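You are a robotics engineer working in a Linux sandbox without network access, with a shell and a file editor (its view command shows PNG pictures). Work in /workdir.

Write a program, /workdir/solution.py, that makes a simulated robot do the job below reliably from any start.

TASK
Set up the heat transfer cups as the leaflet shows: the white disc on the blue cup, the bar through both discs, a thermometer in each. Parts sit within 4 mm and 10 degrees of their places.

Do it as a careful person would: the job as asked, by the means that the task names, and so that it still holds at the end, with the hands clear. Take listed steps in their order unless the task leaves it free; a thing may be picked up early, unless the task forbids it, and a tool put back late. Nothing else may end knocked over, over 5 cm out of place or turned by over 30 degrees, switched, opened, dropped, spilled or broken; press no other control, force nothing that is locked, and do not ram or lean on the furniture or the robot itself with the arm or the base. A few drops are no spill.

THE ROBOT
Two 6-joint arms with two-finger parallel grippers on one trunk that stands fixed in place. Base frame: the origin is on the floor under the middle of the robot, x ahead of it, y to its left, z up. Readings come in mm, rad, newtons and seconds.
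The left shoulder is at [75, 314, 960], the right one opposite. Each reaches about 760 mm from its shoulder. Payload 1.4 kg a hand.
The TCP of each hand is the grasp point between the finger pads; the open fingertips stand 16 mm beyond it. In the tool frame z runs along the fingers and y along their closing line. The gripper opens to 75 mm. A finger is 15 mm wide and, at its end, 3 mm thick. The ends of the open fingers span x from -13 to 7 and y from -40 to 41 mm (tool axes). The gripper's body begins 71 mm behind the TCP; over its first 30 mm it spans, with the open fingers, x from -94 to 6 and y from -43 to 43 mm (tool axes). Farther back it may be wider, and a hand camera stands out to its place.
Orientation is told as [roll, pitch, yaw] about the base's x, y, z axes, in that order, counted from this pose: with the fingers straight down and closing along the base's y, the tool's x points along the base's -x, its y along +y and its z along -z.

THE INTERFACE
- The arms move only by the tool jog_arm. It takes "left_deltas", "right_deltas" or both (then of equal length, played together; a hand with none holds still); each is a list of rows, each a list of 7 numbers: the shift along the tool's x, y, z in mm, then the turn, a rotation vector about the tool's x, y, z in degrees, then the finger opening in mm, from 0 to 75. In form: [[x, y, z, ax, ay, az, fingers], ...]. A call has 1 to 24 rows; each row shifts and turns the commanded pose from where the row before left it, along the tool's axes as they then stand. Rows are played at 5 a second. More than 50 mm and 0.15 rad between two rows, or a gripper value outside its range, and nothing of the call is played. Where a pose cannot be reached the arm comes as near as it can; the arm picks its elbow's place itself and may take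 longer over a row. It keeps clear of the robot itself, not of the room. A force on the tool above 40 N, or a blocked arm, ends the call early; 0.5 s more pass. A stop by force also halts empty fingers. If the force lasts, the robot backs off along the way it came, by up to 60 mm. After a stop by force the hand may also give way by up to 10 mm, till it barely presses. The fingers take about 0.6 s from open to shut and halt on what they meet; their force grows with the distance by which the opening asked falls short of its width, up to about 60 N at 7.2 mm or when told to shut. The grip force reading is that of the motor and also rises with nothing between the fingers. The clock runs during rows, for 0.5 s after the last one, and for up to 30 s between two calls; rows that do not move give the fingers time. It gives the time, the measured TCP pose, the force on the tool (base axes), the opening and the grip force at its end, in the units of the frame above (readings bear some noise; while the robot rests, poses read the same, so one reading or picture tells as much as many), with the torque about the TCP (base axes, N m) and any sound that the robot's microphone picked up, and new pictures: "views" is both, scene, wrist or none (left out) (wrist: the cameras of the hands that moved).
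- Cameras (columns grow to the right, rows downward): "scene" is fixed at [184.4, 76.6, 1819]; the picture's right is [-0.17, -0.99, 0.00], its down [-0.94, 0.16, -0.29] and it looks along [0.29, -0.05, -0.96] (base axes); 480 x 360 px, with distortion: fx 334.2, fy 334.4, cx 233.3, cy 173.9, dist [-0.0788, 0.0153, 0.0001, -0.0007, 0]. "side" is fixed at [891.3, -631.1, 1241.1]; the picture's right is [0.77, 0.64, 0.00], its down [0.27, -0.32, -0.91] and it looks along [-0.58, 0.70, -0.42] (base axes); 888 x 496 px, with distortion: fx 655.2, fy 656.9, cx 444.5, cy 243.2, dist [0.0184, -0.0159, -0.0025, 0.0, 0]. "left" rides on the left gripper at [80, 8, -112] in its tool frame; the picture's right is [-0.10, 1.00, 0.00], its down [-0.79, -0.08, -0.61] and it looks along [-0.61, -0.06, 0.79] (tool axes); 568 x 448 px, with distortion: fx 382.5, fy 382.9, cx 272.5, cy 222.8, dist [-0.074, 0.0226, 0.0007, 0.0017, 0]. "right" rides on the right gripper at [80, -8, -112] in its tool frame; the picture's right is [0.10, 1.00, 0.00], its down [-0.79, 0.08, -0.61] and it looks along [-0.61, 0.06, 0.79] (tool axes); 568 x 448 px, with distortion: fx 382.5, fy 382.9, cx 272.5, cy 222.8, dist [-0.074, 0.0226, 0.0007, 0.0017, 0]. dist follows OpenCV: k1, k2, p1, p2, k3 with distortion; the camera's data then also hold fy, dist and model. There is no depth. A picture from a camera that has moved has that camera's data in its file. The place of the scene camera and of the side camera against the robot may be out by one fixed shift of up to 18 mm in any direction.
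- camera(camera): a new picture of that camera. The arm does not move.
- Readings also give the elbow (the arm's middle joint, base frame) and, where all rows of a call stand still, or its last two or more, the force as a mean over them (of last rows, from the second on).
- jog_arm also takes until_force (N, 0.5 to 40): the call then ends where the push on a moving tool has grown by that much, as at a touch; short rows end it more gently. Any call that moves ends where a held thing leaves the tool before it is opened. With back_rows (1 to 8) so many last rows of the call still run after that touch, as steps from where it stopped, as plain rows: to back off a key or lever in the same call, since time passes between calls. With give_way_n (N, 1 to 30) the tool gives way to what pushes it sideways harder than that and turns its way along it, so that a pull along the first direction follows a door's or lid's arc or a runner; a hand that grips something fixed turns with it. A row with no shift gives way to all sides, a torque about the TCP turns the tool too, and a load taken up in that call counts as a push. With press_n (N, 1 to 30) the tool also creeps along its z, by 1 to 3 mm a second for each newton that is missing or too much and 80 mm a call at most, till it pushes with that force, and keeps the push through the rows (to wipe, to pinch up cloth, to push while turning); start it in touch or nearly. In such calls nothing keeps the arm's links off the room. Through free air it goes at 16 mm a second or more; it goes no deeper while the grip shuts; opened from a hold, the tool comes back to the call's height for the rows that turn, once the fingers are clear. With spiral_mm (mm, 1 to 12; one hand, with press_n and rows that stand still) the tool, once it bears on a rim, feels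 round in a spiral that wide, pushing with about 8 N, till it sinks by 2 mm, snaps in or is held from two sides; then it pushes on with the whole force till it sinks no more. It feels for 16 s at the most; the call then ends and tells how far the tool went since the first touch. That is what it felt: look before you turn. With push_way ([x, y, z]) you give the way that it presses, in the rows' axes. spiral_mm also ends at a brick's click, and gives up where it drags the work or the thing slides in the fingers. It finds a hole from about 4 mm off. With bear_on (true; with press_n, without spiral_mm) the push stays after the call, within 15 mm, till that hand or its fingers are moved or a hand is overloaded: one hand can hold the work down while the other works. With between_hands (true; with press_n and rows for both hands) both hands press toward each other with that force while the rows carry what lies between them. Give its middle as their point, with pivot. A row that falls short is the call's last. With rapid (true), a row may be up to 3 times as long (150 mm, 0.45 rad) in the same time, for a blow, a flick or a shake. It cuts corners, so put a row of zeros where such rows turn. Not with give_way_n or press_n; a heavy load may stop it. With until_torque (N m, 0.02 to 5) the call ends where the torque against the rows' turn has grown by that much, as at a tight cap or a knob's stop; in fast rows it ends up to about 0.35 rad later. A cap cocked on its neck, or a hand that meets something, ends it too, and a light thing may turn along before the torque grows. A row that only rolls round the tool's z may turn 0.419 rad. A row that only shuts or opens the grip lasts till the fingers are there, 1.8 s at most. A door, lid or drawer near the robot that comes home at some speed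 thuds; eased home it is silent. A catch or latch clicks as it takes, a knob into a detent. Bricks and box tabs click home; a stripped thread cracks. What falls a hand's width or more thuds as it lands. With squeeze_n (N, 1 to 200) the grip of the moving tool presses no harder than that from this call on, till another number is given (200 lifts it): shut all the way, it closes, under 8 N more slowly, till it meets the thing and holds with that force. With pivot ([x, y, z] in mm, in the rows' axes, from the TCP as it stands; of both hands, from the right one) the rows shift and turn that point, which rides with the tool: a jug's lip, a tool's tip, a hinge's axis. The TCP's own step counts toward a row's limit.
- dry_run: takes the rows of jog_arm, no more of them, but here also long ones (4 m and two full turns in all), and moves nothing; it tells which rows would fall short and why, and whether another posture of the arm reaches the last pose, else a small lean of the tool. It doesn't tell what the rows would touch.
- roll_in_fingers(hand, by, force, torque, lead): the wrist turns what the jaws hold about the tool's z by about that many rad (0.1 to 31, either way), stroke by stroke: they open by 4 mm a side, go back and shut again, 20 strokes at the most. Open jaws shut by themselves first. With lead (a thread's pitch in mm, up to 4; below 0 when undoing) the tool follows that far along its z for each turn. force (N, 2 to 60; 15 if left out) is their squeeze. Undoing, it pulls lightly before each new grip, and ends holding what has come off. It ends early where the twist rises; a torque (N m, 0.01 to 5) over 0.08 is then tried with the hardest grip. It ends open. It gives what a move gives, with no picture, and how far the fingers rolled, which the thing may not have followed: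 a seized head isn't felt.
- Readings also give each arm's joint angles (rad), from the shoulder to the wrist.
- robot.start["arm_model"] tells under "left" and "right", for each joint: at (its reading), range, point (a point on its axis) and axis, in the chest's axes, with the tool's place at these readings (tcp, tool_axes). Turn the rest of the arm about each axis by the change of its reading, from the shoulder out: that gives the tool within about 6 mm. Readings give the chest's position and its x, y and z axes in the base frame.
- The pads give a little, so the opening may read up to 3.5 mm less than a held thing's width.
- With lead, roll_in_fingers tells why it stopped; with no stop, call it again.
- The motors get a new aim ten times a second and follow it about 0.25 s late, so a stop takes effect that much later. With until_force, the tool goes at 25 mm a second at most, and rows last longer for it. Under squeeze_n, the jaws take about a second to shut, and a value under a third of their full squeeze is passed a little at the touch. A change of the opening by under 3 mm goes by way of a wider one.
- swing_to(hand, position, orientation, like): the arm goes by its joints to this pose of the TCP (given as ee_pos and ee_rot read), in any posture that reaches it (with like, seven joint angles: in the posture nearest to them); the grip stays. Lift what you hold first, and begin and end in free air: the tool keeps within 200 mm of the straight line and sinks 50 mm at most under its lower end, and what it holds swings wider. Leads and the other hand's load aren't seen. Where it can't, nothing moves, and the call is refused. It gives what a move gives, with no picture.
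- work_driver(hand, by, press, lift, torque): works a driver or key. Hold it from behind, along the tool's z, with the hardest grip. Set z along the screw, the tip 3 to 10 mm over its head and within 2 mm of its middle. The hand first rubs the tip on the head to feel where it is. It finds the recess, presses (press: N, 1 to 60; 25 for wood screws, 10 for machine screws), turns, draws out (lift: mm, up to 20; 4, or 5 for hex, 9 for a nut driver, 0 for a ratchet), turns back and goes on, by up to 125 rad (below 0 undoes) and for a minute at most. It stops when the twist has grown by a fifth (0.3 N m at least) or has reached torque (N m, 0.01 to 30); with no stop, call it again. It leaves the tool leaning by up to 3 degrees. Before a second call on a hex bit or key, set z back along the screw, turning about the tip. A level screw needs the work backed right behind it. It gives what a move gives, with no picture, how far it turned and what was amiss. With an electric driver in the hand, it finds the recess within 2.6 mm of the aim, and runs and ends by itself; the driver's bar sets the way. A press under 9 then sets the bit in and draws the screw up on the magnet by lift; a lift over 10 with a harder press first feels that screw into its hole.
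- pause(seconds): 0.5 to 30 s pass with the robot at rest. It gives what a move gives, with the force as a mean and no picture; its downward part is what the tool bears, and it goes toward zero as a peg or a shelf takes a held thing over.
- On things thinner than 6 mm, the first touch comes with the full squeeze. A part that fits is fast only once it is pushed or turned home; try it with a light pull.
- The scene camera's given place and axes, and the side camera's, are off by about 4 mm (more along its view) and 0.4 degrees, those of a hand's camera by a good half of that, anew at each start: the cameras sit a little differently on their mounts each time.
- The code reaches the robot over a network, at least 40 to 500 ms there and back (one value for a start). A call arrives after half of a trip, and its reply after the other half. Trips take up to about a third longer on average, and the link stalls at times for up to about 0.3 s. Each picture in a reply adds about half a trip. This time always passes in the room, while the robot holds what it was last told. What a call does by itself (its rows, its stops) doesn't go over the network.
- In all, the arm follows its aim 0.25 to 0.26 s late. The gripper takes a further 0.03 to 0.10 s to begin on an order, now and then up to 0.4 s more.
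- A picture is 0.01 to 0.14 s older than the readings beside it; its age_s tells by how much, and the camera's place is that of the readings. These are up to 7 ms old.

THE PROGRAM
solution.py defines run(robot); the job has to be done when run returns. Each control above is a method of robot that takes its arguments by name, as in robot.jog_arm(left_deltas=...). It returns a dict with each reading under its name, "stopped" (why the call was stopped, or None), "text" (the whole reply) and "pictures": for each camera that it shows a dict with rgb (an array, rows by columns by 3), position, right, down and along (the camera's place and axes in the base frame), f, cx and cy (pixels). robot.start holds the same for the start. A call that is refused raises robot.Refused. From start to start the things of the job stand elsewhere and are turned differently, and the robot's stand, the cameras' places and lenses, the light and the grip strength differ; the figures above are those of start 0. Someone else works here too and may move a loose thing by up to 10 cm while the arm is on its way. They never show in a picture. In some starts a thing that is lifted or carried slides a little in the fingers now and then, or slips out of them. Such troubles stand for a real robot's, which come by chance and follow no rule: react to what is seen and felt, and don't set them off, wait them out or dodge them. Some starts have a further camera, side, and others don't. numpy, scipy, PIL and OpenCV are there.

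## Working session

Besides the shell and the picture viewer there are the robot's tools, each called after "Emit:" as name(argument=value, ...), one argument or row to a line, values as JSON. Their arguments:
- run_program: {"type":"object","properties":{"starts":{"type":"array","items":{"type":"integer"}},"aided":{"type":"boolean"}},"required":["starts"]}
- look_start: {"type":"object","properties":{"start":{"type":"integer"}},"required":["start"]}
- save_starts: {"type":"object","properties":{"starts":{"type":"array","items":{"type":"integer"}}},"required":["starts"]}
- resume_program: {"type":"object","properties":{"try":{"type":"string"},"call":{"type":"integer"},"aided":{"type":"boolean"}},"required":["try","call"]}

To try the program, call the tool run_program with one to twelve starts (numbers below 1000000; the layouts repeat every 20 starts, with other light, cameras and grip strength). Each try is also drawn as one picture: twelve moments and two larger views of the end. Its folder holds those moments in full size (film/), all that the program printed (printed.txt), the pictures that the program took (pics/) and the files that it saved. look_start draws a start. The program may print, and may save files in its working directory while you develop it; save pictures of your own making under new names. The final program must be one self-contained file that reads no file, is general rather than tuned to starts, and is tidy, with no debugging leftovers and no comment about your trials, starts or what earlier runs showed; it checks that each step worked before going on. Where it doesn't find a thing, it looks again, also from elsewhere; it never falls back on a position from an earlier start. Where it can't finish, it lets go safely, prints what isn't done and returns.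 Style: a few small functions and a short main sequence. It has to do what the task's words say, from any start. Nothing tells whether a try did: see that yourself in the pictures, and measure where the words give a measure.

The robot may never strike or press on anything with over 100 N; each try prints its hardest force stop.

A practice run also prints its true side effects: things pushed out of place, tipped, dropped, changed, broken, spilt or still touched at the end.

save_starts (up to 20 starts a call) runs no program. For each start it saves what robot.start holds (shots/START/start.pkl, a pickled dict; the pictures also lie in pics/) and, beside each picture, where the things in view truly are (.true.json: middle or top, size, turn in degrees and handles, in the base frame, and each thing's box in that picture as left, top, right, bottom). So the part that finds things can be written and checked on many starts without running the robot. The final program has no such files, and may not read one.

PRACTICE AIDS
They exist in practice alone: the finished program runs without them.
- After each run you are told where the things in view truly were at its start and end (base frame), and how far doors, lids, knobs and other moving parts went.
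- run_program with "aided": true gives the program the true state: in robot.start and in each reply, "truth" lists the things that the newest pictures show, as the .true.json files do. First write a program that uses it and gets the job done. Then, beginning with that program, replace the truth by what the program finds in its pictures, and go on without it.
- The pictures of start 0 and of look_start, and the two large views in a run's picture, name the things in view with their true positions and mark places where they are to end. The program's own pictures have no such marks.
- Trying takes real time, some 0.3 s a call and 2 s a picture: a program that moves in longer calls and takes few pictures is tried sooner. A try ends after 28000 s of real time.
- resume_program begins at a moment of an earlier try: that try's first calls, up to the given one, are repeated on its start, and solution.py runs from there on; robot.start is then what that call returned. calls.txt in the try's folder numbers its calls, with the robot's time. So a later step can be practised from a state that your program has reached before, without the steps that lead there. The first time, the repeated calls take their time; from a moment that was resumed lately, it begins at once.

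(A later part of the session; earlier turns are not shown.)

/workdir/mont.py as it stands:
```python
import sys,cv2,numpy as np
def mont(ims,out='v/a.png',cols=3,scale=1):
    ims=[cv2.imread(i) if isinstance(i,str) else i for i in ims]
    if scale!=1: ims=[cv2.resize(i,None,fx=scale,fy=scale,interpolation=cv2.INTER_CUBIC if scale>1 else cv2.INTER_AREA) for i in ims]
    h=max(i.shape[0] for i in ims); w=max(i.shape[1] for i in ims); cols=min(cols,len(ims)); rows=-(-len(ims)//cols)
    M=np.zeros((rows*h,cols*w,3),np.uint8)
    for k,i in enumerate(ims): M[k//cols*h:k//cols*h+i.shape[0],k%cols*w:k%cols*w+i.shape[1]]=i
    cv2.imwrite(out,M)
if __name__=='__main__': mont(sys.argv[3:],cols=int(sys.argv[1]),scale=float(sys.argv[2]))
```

```bash
cd /workdir; awk '/STEP 4/,/STEP 5/' runs/023_start175/log.txt | grep -v '^   stack' | cut -c1-190 | head -150
```

```text
=== STEP 4 after call 213 t 529 real 516
pic  slot white disc 0 1.00/0.65
pic 45 c218 t551 right [0.88 s1] whi 0.96/181 | [0.88 s0] whi 0.96/181
PLAN white disc [ 323.9 -246.4  740. ] yaw 113 left pitch 48 cost 4.5 direct
pic  slot white disc 0 0.90/0.58
pic 46 c225 t580 left [0.61 s1] whi 0.67/169 | [0.61 s0] whi 0.66/169
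  grip c230 opening 56.2 force 29.7 point [-2.2 -2.  10.2]
pic 47 c232 t595 left [0.60 s4] whi 0.67/188
pic 48 c236 t610 left [0.76 s7] hol 0.89/18,blc 0.79/140,sle 0.84/131,whc 0.74/62 | NO[0.30 s1] sle 0.66/13 | [0.56 s0] whi 0.61/189
pic 49 c240 t617 left [0.74 s8] hol 0.94/57,blc 0.75/117,sle 0.66/51,sle 0.81/156,whc 0.67/60 | [0.56 s0] whi 0.60/190
pic 50 c244 t633 right [0.74 s5] hol 0.89/199,blc 0.57/41,sle 0.72/53,sle 0.65/66,whc 0.66/32 | [0.39 s4] whi 0.52/54
pic 51 c247 t643 right [0.72 s5] hol 0.83/167,blc 0.53/39,sle 0.77/77,sle 0.67/65,whc 0.77/81 | [0.45 s2] whi 0.58/56
pic 52 c250 t654 right [0.70 s5] hol 0.87/210,blc 0.53/39,sle 0.60/61,sle 0.70/65,whc 0.55/62 | NO[0.23 s2] whi 0.32/42
pic 53 c252 t662 right [0.75 s2] hol 0.91/199,blc 0.52/43,sle 0.70/52,sle 0.70/65,whc 0.68/31 | [0.36 s3] whi 0.48/54
   trim [1.6 0.9 2.5 0.9 1.2 1. ]
pic 54 c259 t675 left [0.74 s5] hol 0.94/55,blc 0.72/125,sle 0.69/51,sle 0.80/157,whc 0.71/59 | [0.54 s2] whi 0.59/190
pic 55 c260 t678 right [0.74 s2] hol 0.91/199,blc 0.51/43,sle 0.67/52,sle 0.68/66,whc 0.69/34 | [0.35 s1] whi 0.45/54
   trim [1.6 1. ]
pic 56 c262 t682 left [0.75 s2] hol 0.90/62,blc 0.75/105,sle 0.71/57,sle 0.80/161,whc 0.70/51 | [0.54 s1] whi 0.58/190
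pic 57 c263 t684 right [0.74 s5] hol 0.90/200,blc 0.57/37,sle 0.70/50,sle 0.66/66,whc 0.69/34 | [0.35 s1] whi 0.45/55
   trim [0.9]
  hover c263 xyz [ 1.1 -1.2 12.7] rot [-0.3 -1.  -0.1] sd 0.52 point [-4.1  1.1  9.8]
    lower 9.7 xyz [ 2.1 -1.  11.3] rot [-0.3 -1.3  0. ] F [-1.3  1.7  0.7]
    lower 6.7 xyz [ 1.5 -0.8  9. ] rot [-0.5 -0.9 -0. ] F [-1.1  0.6  2.2]
    lower 3.7 xyz [ 1.6 -1.3  8.7] rot [-0.4 -1.   0. ] F [-0.9  0.7  1.9]
    lower 0.7 xyz [ 2.2 -1.   8.1] rot [ 0.1 -0.6  0.1] F [-1.7  2.1  2.7]
    lower -2.3 xyz [ 3.1 -0.8  7.6] rot [ 0.6  0.  -0.2] F [-1.6  1.2  3.9]
pic 58 c273 t704 left [0.71 s6] hol 0.93/48,blc 0.68/148,sle 0.64/44,sle 0.81/152,whc 0.67/61 | [0.56 s0] whi 0.60/190
   trim [1.8 0.4]
pic 59 c275 t708 left [0.74 s5] hol 0.92/59,blc 0.75/110,sle 0.70/55,sle 0.80/158,whc 0.66/53 | [0.55 s0] whi 0.60/190
pic 60 c276 t710 right [0.74 s4] hol 0.89/198,blc 0.57/39,sle 0.70/49,sle 0.66/65,whc 0.66/33 | [0.38 s1] whi 0.50/54
   trim [0.2]
  hover c276 xyz [ 1.9 -0.9 13.4] rot [ 0.4 -0.8  0.3] sd 0.62 point [-4.   1.1  9.8]
    lower 10.4 xyz [ 2.5 -1.4 11.4] rot [ 0.5 -0.9  0.2] F [-1.3  0.9  1.1]
    lower 7.4 xyz [ 1.8 -0.3  8.5] rot [ 0.3 -0.4  0.2] F [-2.1  1.8  0.5]
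    lower 4.4 xyz [1.9 0.  8.2] rot [ 0.4 -0.1  0.2] F [-2.3  2.8  1.4]
    lower 1.4 xyz [ 2.7 -0.   7.9] rot [0.9 0.3 0.1] F [-1.8  1.4  3.8]
    lower -1.6 xyz [3.1 0.  7.5] rot [ 1.1  0.9 -0.3] F [-2.6  1.6  3.4]
    lower -4.6 xyz [4.3 0.2 7. ] rot [ 2.   1.5 -0.5] F [-0.1 -0.3  5.8]
pic 61 c287 t734 left [0.71 s8] hol 0.93/55,blc 0.67/144,sle 0.67/49,sle 0.82/151,whc 0.70/72 | [0.54 s0] whi 0.59/190
   trim [5.  1.6 1.1 0.7]
pic 62 c291 t742 left [0.73 s10] hol 0.93/57,blc 0.76/111,sle 0.63/54,sle 0.81/159,whc 0.65/54 | [0.55 s0] whi 0.59/190
pic 63 c292 t744 right [0.74 s6] hol 0.90/198,blc 0.58/39,sle 0.68/48,sle 0.67/65,whc 0.65/32 | [0.39 s2] whi 0.50/53
   trim [1.7 0.4]
pic 64 c294 t748 left [0.75 s2] hol 0.94/57,blc 0.77/115,sle 0.66/53,sle 0.82/157,whc 0.62/60 | [0.56 s0] whi 0.61/190
pic 65 c295 t751 right [0.75 s3] hol 0.90/198,blc 0.58/40,sle 0.68/51,sle 0.68/65,whc 0.69/31 | [0.37 s1] whi 0.48/53
   trim [0.6]
  hover c295 xyz [ 3.7 -1.6 14.1] rot [ 0.4 -1.2  0.1] sd 0.54 point [-4.   1.1  9.8]
    lower 11.1 xyz [ 4.1 -1.9 13.6] rot [ 0.4 -1.4  0.1] F [0.  0.9 0.9]
    lower 8.1 xyz [ 3.1 -1.9 10.3] rot [ 0.1 -0.9  0. ] F [-1.3  1.6 -0.1]
    lower 5.1 xyz [ 2.4 -1.3  8.2] rot [ 0.  -0.5  0. ] F [-1.5  1.8  3. ]
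    lower 2.1 xyz [ 2.6 -0.6  7.8] rot [ 0.1 -0.2  0.1] F [-2.7  2.   2.9]
    lower -0.9 xyz [ 3.9 -0.1  7.4] rot [ 0.7  0.4 -0.1] F [-3.4  2.3  4.2]
    lower -3.9 xyz [ 4.4 -0.   7. ] rot [ 1.1  1.  -0.2] F [-1.8  0.8  5.7]
pic 66 c306 t772 left [0.71 s9] hol 0.94/49,blc 0.71/146,sle 0.65/46,sle 0.82/151,whc 0.64/60 | [0.56 s0] whi 0.60/190
   trim [3.2 0.6]
pic 67 c308 t777 left [0.72 s10] hol 0.92/59,blc 0.74/106,sle 0.65/54,sle 0.80/162,whc 0.63/39 | [0.54 s0] whi 0.58/189
pic 68 c309 t779 right [0.74 s6] hol 0.90/199,blc 0.61/37,sle 0.70/49,sle 0.67/65,whc 0.64/36 | [0.40 s1] whi 0.51/53
   trim [1.5 0.9]
pic 69 c311 t782 left [0.74 s2] hol 0.92/60,blc 0.75/105,sle 0.69/54,sle 0.80/160,whc 0.65/48 | [0.54 s0] whi 0.59/189
pic 70 c312 t785 right [0.75 s4] hol 0.90/199,blc 0.62/37,sle 0.70/50,sle 0.68/64,whc 0.66/35 | [0.40 s1] whi 0.52/53
   trim [0.6]
  hover c312 xyz [ 1.6 -0.4 12.6] rot [ 0.1 -0.9  0.3] sd 0.53 point [-4.1  1.1 10.1]
    lower 9.6 xyz [ 1.  -0.3  9.5] rot [-0.1 -0.5  0.3] F [-1.6  2.2 -0.1]
    lower 6.5 xyz [ 1.  -0.3  8.6] rot [-0.1 -0.4  0.2] F [-0.8  1.1  1. ]
    lower 3.5 xyz [ 0.6 -0.2  8.3] rot [-0.2 -0.3  0.2] F [-2.3  2.7  2.2]
    lower 0.5 xyz [ 1.5 -0.   7.9] rot [-0.   0.   0.3] F [-2.   1.3  3.2]
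    lower -2.5 xyz [1.8 0.8 7.5] rot [0.5 0.6 0.2] F [-2.1  1.2  5.2]
pic 71 c322 t805 left [0.71 s8] hol 0.94/51,blc 0.66/143,sle 0.69/45,sle 0.82/150,whc 0.71/73 | [0.54 s0] whi 0.58/189
   trim [4.7 1.3 1.6 1.7 2.3 2.9]
pic 72 c329 t818 left [0.73 s3] hol 0.89/60,blc 0.75/107,sle 0.68/58,sle 0.81/160,whc 0.62/55 | [0.54 s0] whi 0.59/189
pic 73 c330 t821 right [0.74 s3] hol 0.90/198,blc 0.57/37,sle 0.65/48,sle 0.67/65,whc 0.67/31 | [0.43 s1] whi 0.55/54
   trim [1.1 0.5]
pic 74 c332 t824 left [0.73 s3] hol 0.88/62,blc 0.75/100,sle 0.67/59,sle 0.80/161,whc 0.60/55 | [0.53 s0] whi 0.57/189
pic 75 c333 t826 right [0.74 s3] hol 0.90/198,blc 0.61/34,sle 0.63/47,sle 0.67/65,whc 0.64/32 | [0.41 s1] whi 0.53/54
   trim [0.7]
  hover c333 xyz [ 1.2 -2.4 12.2] rot [-0.1 -0.2  0.1] sd 0.53 point [-4.3  1.1 10.3]
    lower 9.2 xyz [ 0.9 -2.5 11.3] rot [-0.2 -0.1  0.1] F [-1.8  2.2  0.9]
    lower 6.2 xyz [ 2.1 -3.  10.9] rot [-0.  -0.3  0.1] F [-0.5  0.4  1. ]
    lower 3.2 xyz [ 1.7 -3.2  8.5] rot [-0.2 -0.2  0.1] F [-1.4  0.8  1.5]
    lower 0.2 xyz [ 2.  -2.8  8. ] rot [0.2 0.1 0.1] F [-0.9  0.9  3.7]
    lower -2.8 xyz [ 2.6 -3.2  7.7] rot [0.7 0.5 0.1] F [-0.8  1.4  4.1]
TROUBLE c339 the white disc does not go in @ ['deliver:1932', 'put_in:1890']
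pic 76 c346 t861 left [0.72 s17] hol 0.91/24,blc 0.77/140,sle 0.58/26,sle 0.84/136,whc 0.73/53 | [0.55 s0] whi 0.60/187
pic 77 c350 t868 left [0.73 s3] hol 0.95/49,blc 0.68/146,sle 0.67/46,sle 0.82/150,whc 0.72/64 | [0.54 s0] whi 0.59/190
pic 78 c354 t884 right [0.73 s3] hol 0.90/200,blc 0.49/54,sle 0.68/59,sle 0.71/65,whc 0.67/33 | [0.42 s16] whi 0.61/53
pic 79 c357 t893 right [0.71 s5] hol 0.85/155,blc 0.48/52,sle 0.76/77,sle 0.65/65,whc 0.76/81 | [0.39 s6] whi 0.52/55
pic 80 c360 t904 right [0.67 s5] hol 0.83/211,blc 0.46/54,sle 0.61/59,sle 0.71/65,whc 0.56/64 | NO[0.17 s1] whi 0.24/43
pic 81 c362 t912 right [0.74 s3] hol 0.90/199,blc 0.50/54,sle 0.69/61,sle 0.70/65,whc 0.68/33 | NO[0.32 s17] whi 0.49/54
   trim [3.3 2.3 0.9 0.8]
pic 82 c366 t919 left [0.73 s7] hol 0.91/59,blc 0.76/50,sle 0.70/57,sle 0.81/163,whc 0.62/53 | [0.53 s4] whi 0.60/187
pic 83 c367 t922 right [0.76 s3] hol 0.91/199,blc 0.59/34,sle 0.69/46,sle 0.70/65,whc 0.63/34 | [0.43 s3] whi 0.53/78
   trim [1.1 1.1 1.4 0.7]
pic 84 c371 t929 left [0.74 s2] hol 0.94/54,blc 0.70/128,sle 0.67/52,sle 0.83/155,whc 0.68/55 | [0.54 s3] whi 0.60/189
pic 85 c372 t931 right [0.74 s3] hol 0.90/197,blc 0.54/43,sle 0.70/50,sle 0.65/65,whc 0.67/34 | [0.39 s1] whi 0.51/53
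   trim [0.8]
  hover c372 xyz [ 2.7 -0.9 15.1] rot [ 1.  -0.8 -0.7] sd 0.51 point [-4.4  1.1 10.2]
    lower 12.1 xyz [ 2.4 -0.5 14.5] rot [ 0.9 -0.7 -0.6] F [-0.1  0.8  1. ]
    lower 9.1 xyz [ 0.4 -0.2  9.6] rot [ 0.5 -0.1 -0.5] F [-0.8  0.6  0.6]
    lower 6.1 xyz [ 0.2 -0.2  8.1] rot [ 0.4 -0.  -0.5] F [-3.   2.   2.8]
    lower 3.1 xyz [ 0.7 -0.   7.9] rot [ 0.5 -0.1 -0.5] F [-1.1  0.8  2.7]
    lower 0.1 xyz [ 1.7 -0.2  7.4] rot [ 1.2  0.4 -0.8] F [-1.1 -0.7  4.2]
    lower -2.9 xyz [2.5 0.  7. ] rot [ 1.7  1.1 -1. ] F [-1.5  0.7  5.4]
pic 86 c383 t953 left [0.71 s9] hol 0.93/56,blc 0.67/133,sle 0.68/50,sle 0.82/152,whc 0.68/66 | [0.56 s0] whi 0.60/189
   trim [4.  1.1 3.  0.4]
pic 87 c387 t961 left [0.73 s15] hol 0.93/57,blc 0.74/112,sle 0.67/53,sle 0.81/160,whc 0.68/45 | [0.53 s0] whi 0.58/189
pic 88 c388 t963 right [0.74 s4] hol 0.90/198,blc 0.57/39,sle 0.68/50,sle 0.67/66,whc 0.68/34 | [0.39 s1] whi 0.50/53
   trim [2.1 0.7]
pic 89 c390 t967 left [0.71 s5] hol 0.91/61,blc 0.72/103,sle 0.65/57,sle 0.79/163,whc 0.57/54 | [0.55 s0] whi 0.59/189
pic 90 c391 t969 right [0.75 s2] hol 0.90/199,blc 0.59/34,sle 0.67/48,sle 0.64/66,whc 0.69/31 | [0.42 s1] whi 0.55/53
   trim [0.9]
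  hover c391 xyz [ 2.3 -0.6 11.6] rot [ 0.6 -0.7  0.5] sd 0.53 point [-4.2  1.1 10.2]
    lower 8.6 xyz [1.9 0.3 8.1] rot [ 0.6 -0.2  0.4] F [-2.1  2.   1.3]
    lower 5.1 xyz [2.3 0.5 7.9] rot [ 0.9 -0.   0.4] F [-1.1  1.8  2.6]
    lower 2.1 xyz [2.9 0.4 7.7] rot [ 0.9 -0.1  0.3] F [-2.3  1.3  4.2]
    lower -0.9 xyz [3.  1.3 7.1] rot [1.7 0.9 0.1] F [-2.2  0.5  4.9]
    lower -3.9 xyz [3.2 1.9 6.6] rot [ 2.4  1.7 -0.2] F [-2.9  2.   5.7]
pic 91 c401 t990 left [0.72 s11] hol 0.94/55,blc 0.73/120,sle 0.64/54,sle 0.80/153,whc 0.70/67 | [0.55 s0] whi 0.59/189
   trim [5.4 1.9 1.6 0.7]
pic 92 c405 t998 left [0.73 s10] hol 0.93/55,blc 0.76/120,sle 0.66/49,sle 0.81/156,whc 0.67/55 | [0.55 s0] whi 0.59/189
pic 93 c406 t1001 right [0.74 s5] hol 0.90/198,blc 0.57/42,sle 0.66/53,sle 0.66/65,whc 0.66/33 | [0.39 s1] whi 0.51/53
   trim [1.3 2.1 1.2 0.6]
pic 94 c410 t1008 left [0.72 s1] hol 0.89/62,blc 0.71/101,sle 0.68/60,sle 0.79/160,whc 0.63/56 | [0.55 s0] whi 0.59/187
pic 95 c411 t1011 right [0.75 s3] hol 0.90/198,blc 0.60/34,sle 0.68/48,sle 0.68/65,whc 0.66/34 | [0.47 s1] whi 0.60/53
   trim [0.5]
  hover c411 xyz [ 2.6 -0.9 11.4] rot [ 0.4 -0.6 -0.2] sd 0.54 point [-4.3  1.1 10.4]
    lower 8.4 xyz [ 2.1 -0.4  8.4] rot [ 0.4 -0.2 -0.1] F [-3.2  2.2  1.8]
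    lower 5.4 xyz [ 2.7 -0.6  8.2] rot [ 0.5 -0.3 -0.2] F [0.  0.8 2.7]
    lower 2.4 xyz [2.9 0.2 7.9] rot [ 0.5 -0.1 -0.1] F [-3.8  2.8  2.4]
    lower -0.6 xyz [3.5 0.4 7.6] rot [ 0.9  0.5 -0.3] F [-1.5  0.6  5.2]
    lower -3.6 xyz [3.6 0.7 6.9] rot [ 1.6  1.2 -0.5] F [-1.7  2.1  5.4]
pic 96 c421 t1031 left [0.72 s10] hol 0.94/55,blc 0.72/124,sle 0.67/54,sle 0.82/154,whc 0.64/64 | [0.55 s0] whi 0.59/189
   trim [4.  0.4]
pic 97 c423 t1036 left [0.73 s15] hol 0.94/58,blc 0.77/112,sle 0.67/52,sle 0.81/160,whc 0.65/42 | [0.53 s0] whi 0.58/189
pic 98 c424 t1039 right [0.75 s4] hol 0.90/198,blc 0.56/38,sle 0.71/51,sle 0.67/65,whc 0.68/35 | [0.42 s1] whi 0.54/53
   trim [2.1 0.7]
pic 99 c426 t1042 left [0.73 s2] hol 0.92/61,blc 0.75/100,sle 0.64/57,sle 0.79/163,whc 0.58/47 | [0.56 s0] whi 0.60/187
pic 100 c427 t1044 right [0.74 s2] hol 0.90/199,blc 0.55/35,sle 0.65/47,sle 0.67/65,whc 0.66/34 | [0.43 s1] whi 0.52/80
   trim [0.6]
  hover c427 xyz [ 0.7  0.3 11. ] rot [ 0.6 -0.5  0.2] sd 0.52 point [-4.5  1.  10.6]
    lower 8.0 xyz [-0.1  0.4  8.1] rot [ 0.4 -0.1  0.2] F [-1.   1.3  1.6]
    lower 5.0 xyz [0.3 0.7 7.8] rot [0.7 0.  0.2] F [-1.2  1.4  2.3]
    lower 2.0 xyz [0.6 1.9 7.5] rot [0.9 0.3 0.1] F [-1.6  2.2  2.9]
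    lower -1.0 xyz [1.1 1.9 7.1] rot [ 1.6  1.  -0.2] F [-1.5  0.1  3.8]
    lower -4.0 xyz [1.4 1.9 6.4] rot [ 2.4  1.8 -0.5] F [-0.6 -0.4  5.2]
pic 101 c437 t1065 left [0.73 s8] hol 0.93/56,blc 0.72/123,sle 0.68/52,sle 0.82/153,whc 0.67/69 | [0.54 s0] whi 0.59/189
   trim [4.9 3.1 1.6 1.8 0.7]
pic 102 c442 t1076 left [0.73 s8] hol 0.94/55,blc 0.77/117,sle 0.67/55,sle 0.79/157,whc 0.64/55 | [0.55 s0] whi 0.60/188
pic 103 c443 t1078 right [0.74 s4] hol 0.90/199,blc 0.56/40,sle 0.64/51,sle 0.69/66,whc 0.63/32 | [0.45 s1] whi 0.59/53
   trim [1.5 2.  2.2 0.9]
```

```bash
cd /workdir; grep -B22 -A25 TROUBLE runs/023_start124/log.txt | cut -c1-200
```

```text
pic 75 c328 t764 right [0.66 s0] the 0.77/91 | [0.64 s1] the 0.74/100
pic 76 c331 t772 right [0.67 s1] the 0.78/102
pic 77 c335 t778 right [0.67 s0] the 0.77/102
pic 78 c338 t789 left [0.74 s13] hol 0.82/227,whi 0.75/78,bli 0.76/73,sle 0.79/68,sle 0.75/76,bar 0.75/84 | [0.67 s2] the 0.77/107
pic 79 c341 t798 left [0.77 s7] hol 0.86/174,whi 0.88/109,bli 0.78/72,sle 0.80/83,sle 0.72/76,bar 0.67/90 | [0.63 s4] the 0.73/112
pic 80 c343 t805 left [0.76 s10] hol 0.85/118,whi 0.92/125,bli 0.69/71,sle 0.86/95,sle 0.71/80,whc 0.67/19,bar 0.63/92 | [0.60 s2] the 0.70/105
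   trim [3.7 2.3 4.5 1.5 2.1 2.9]
pic 81 c350 t816 left [0.75 s10] hol 0.84/115,whi 0.91/125,bli 0.68/71,sle 0.86/93,sle 0.70/80,whc 0.76/20,bar 0.63/92 | [0.62 s1] the 0.71/105
pic 82 c351 t818 right [0.65 s0] the 0.75/101
pic 83 c354 t830 left [0.74 s9] hol 0.87/194,whi 0.74/92,bli 0.73/90,sle 0.73/76,sle 0.77/92,bar 0.71/88 | NO[0.30 s4] whc 0.53/22 | [0.72 s3] the 0.84/106
   trim [2.6 1.4 3.2 1.  0.6]
pic 84 c359 t839 left [0.75 s8] hol 0.87/191,whi 0.75/92,bli 0.73/87,sle 0.73/76,sle 0.76/92,bar 0.72/88 | NO[0.31 s3] whc 0.54/22 | [0.71 s2] the 0.82/112
pic 85 c360 t841 right [0.68 s0] the 0.78/102
pic 86 c363 t850 left [0.76 s3] hol 0.88/220,whi 0.77/97,bli 0.75/77,sle 0.80/74,sle 0.71/75,bar 0.63/86 | [0.58 s2] the 0.66/112
   trim [0.8]
  hover c363 xyz [ 1.6  0.6 86.8] rot [-0.4 -1.  -0. ] sd 0.53 point [-2.4 -0.   2. ]
    lower 83.8 xyz [ 1.8  0.1 85.6] rot [-0.4 -0.7 -0. ] F [-2.9 -2.7 -2. ]
    lower 80.8 xyz [ 1.1  0.4 82.3] rot [-0.4 -0.4  0. ] F [-1.8 -1.4 -0.1]
    lower 77.8 xyz [ 1.3  0.2 81.9] rot [-0.3 -0.4 -0. ] F [-1.7 -1.5 -0.7]
    lower 74.8 xyz [ 5.5  3.6 83. ] rot [-0.4 -0.9 -0.1] F [-1.8 -0.5  0.7]
    lower 71.8 xyz [ 6.   4.3 82.6] rot [-0.4 -0.9 -0.1] F [-1.6 -0.8  2.1]
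pic 87 c373 t868 right [0.67 s0] the 0.77/102
TROUBLE c373 the thermometer and its place cannot be seen well @ ['deliver:1932', 'put_in:1878', 'line_up:1835']
pic 88 c378 t883 right [0.68 s0] the 0.78/102
pic 89 c382 t889 right [0.68 s0] the 0.78/102
pic 90 c385 t900 left [0.74 s16] hol 0.83/227,whi 0.76/78,bli 0.77/75,sle 0.77/67,sle 0.71/75,bar 0.75/84 | [0.70 s1] the 0.82/99
pic 91 c388 t909 left [0.77 s5] hol 0.86/183,whi 0.86/109,bli 0.78/73,sle 0.83/82,sle 0.71/76,bar 0.65/90 | [0.60 s3] the 0.70/108
pic 92 c390 t916 left [0.75 s10] hol 0.85/118,whi 0.91/124,bli 0.70/71,sle 0.86/95,sle 0.70/80,whc 0.76/19,bar 0.62/92 | [0.59 s2] the 0.68/105
   trim [1.7 1.1 3.7 1.2 3.3 1.3]
pic 93 c397 t928 left [0.76 s6] hol 0.84/115,whi 0.91/124,bli 0.71/66,sle 0.87/94,sle 0.69/81,whc 0.73/21,bar 0.65/92 | [0.58 s1] the 0.67/105
pic 94 c398 t930 right [0.64 s0] the 0.74/102
pic 95 c401 t940 left [0.73 s14] hol 0.87/208,whi 0.74/95,bli 0.73/86,sle 0.77/80,sle 0.75/92,whc 0.52/23,bar 0.70/85 | [0.54 s4] the 0.63/109
   trim [2.  1.8 1.9 7.  5.2 4.3]
pic 96 c408 t952 left [0.74 s12] hol 0.87/205,whi 0.76/95,bli 0.75/92,sle 0.77/80,sle 0.76/93,whc 0.54/23,bar 0.69/84 | [0.64 s2] the 0.74/100
pic 97 c409 t954 right [0.67 s0] the 0.77/102
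pic 98 c411 t961 left [0.76 s3] hol 0.88/218,whi 0.76/97,bli 0.77/77,sle 0.83/75,sle 0.69/76,bar 0.64/84 | [0.51 s3] the 0.60/111
pic 99 c414 t971 left [0.75 s4] hol 0.83/161,whi 0.89/123,bli 0.70/73,sle 0.87/98,sle 0.68/80,whc 0.74/22,bar 0.54/93 | NO[0.31 s0] blc 0.69/12 | [0.58 s3] the 0.68/100
   trim [3.7 1.5 1.4 1.1]
pic 100 c418 t978 left [0.75 s4] hol 0.83/159,whi 0.89/123,bli 0.69/72,sle 0.86/98,sle 0.70/80,whc 0.76/21,bar 0.54/93 | NO[0.31 s0] blc 0.70/12 | [0.61 s3] the 0.72/102
pic 101 c419 t981 right [0.64 s0] the 0.74/102
pic 102 c422 t993 left [0.75 s7] hol 0.87/193,whi 0.76/89,bli 0.74/89,sle 0.73/76,sle 0.76/92,bar 0.72/88 | NO[0.31 s3] whc 0.55/22 | [0.59 s3] the 0.68/116
   trim [2.  2.3 4.  1.5 0.2]
pic 103 c427 t1002 left [0.75 s8] hol 0.87/192,whi 0.76/90,bli 0.74/89,sle 0.72/76,sle 0.76/92,bar 0.71/88 | NO[0.32 s3] whc 0.55/22 | [0.66 s1] the 0.76/108
pic 104 c428 t1005 right [0.68 s0] the 0.78/102
pic 105 c431 t1014 left [0.76 s5] hol 0.86/218,whi 0.77/97,bli 0.76/76,sle 0.83/74,sle 0.73/74,whc 0.62/14,bar 0.65/85 | [0.54 s4] the 0.63/112
  hover c431 xyz [ 0.8  0.2 87.1] rot [-0.  -0.4 -0. ] sd 0.57 point [-2.2 -0.1  1.8]
    lower 84.1 xyz [-0.5  0.  84.6] rot [-0.  -0.1  0.1] F [-0.3  0.   0. ]
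    lower 81.1 xyz [-1.8 -1.9 82. ] rot [0.  0.3 0.1] F [-0.7 -0.4  0.7]
```

```bash
cd /workdir; python mont.py 2 0.8 runs/023_start175/o056.jpg runs/023_start175/o057.jpg runs/023_start175/o051.jpg runs/023_start175/o052.jpg; awk '/STEP 4/,/STEP 5/' runs/023_start175/log.txt | cut -c1-190 | tail -n +151 | grep -v -E 'lower|trim' | head -60
```

```text
pic 104 c447 t1086 left [0.73 s2] hol 0.89/62,blc 0.74/101,sle 0.66/62,sle 0.80/162,whc 0.67/62 | [0.55 s0] whi 0.59/187
pic 105 c448 t1088 right [0.74 s3] hol 0.90/199,blc 0.57/33,sle 0.64/46,sle 0.66/66,whc 0.63/30 | [0.45 s2] whi 0.55/81
  hover c448 xyz [ 1.8 -2.9 12.2] rot [ 0.6 -0.3 -0.5] sd 0.53 point [-4.6  1.  10.8]
TROUBLE c454 the white disc does not go in @ ['deliver:1932', 'put_in:1890']
pic 106 c462 t1130 left [0.52 s2] whi 0.57/186
pic  slot white disc 0 1.00/0.63
pic 107 c473 t1168 right NO[0.56 s1] sta 0.94/22 | NO[0.55 s1] sta 0.94/22 | [0.87 s1] whi 0.95/179 | [0.87 s0] whi 0.95/179
PLAN white disc [ 319.2 -124.6  740. ] yaw 176 left pitch 16 cost 0.0 direct
pic  slot white disc 0 0.99/0.59
pic 108 c480 t1197 left [0.86 s3] whi 0.94/208 | [0.87 s0] whi 0.94/208
pic  slot white disc 0 0.99/0.60
pic 109 c482 t1200 left [0.82 s15] whi 0.94/210 | [0.87 s1] whi 0.94/210
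  grip c486 opening 56.9 force 30.6 point [-1.5 -0.7 11.7]
pic 110 c488 t1214 left [0.66 s1] whi 0.71/243
pic 111 c491 t1224 left [0.76 s24] hol 0.74/103,blc 0.84/67,sle 0.77/66,sle 0.82/130,whc 0.97/86 | [0.63 s0] whi 0.67/242
pic 112 c495 t1233 left [0.77 s12] hol 0.75/104,blc 0.82/62,sle 0.76/66,sle 0.81/139,whc 0.93/80 | [0.65 s0] whi 0.69/242
pic 113 c499 t1250 right [0.71 s8] hol 0.84/110,blc 0.50/65,sle 0.78/90,sle 0.77/78,whc 0.77/106 | [0.40 s3] whi 0.52/59
pic 114 c506 t1263 left [0.75 s5] hol 0.68/128,blc 0.76/52,sle 0.78/74,sle 0.81/139,whc 0.94/76 | [0.63 s1] whi 0.67/243
pic 115 c507 t1265 right [0.73 s7] hol 0.83/117,blc 0.59/48,sle 0.78/93,sle 0.75/78,whc 0.78/106 | [0.47 s2] whi 0.60/62
pic 116 c510 t1271 left [0.76 s5] hol 0.71/126,blc 0.77/52,sle 0.77/73,sle 0.82/142,whc 0.95/73 | [0.63 s0] whi 0.67/243
pic 117 c511 t1273 right [0.74 s5] hol 0.82/119,blc 0.57/47,sle 0.77/94,sle 0.78/77,whc 0.82/106 | [0.51 s1] whi 0.64/61
  hover c511 xyz [ 2.9 -0.7 14.2] rot [ 0.5 -0.6 -0.2] sd 0.27 point [-2.5 -0.2 10.4]
pic 118 c520 t1289 left [0.81 s6] hol 0.68/111,whi 0.93/208,sle 0.76/63,sle 0.81/113,whc 0.96/88
pic 119 c521 t1291 right [0.76 s6] hol 0.80/125,whi 0.82/109,sle 0.74/95,sle 0.75/77,whc 0.84/105
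PLACED white disc xyz [0.3 0.2 0.5] rot [ 0.5  0.4 -0. ] at [484.7 200.3 822.8]
   truth [([485.0, 201.0, 833.0], [824.0, 843.0], -56.0, 0)]
   stack h [515. 154.] 124.0 | sle- -0.8,0.6; whc- -0.8,1.6; sle+ 0.8,0.4; blc+ 0.8,0.4; whi+ 0.8,1.4 t0
=== STEP 5 after call 521 t 1291 real 1360
```

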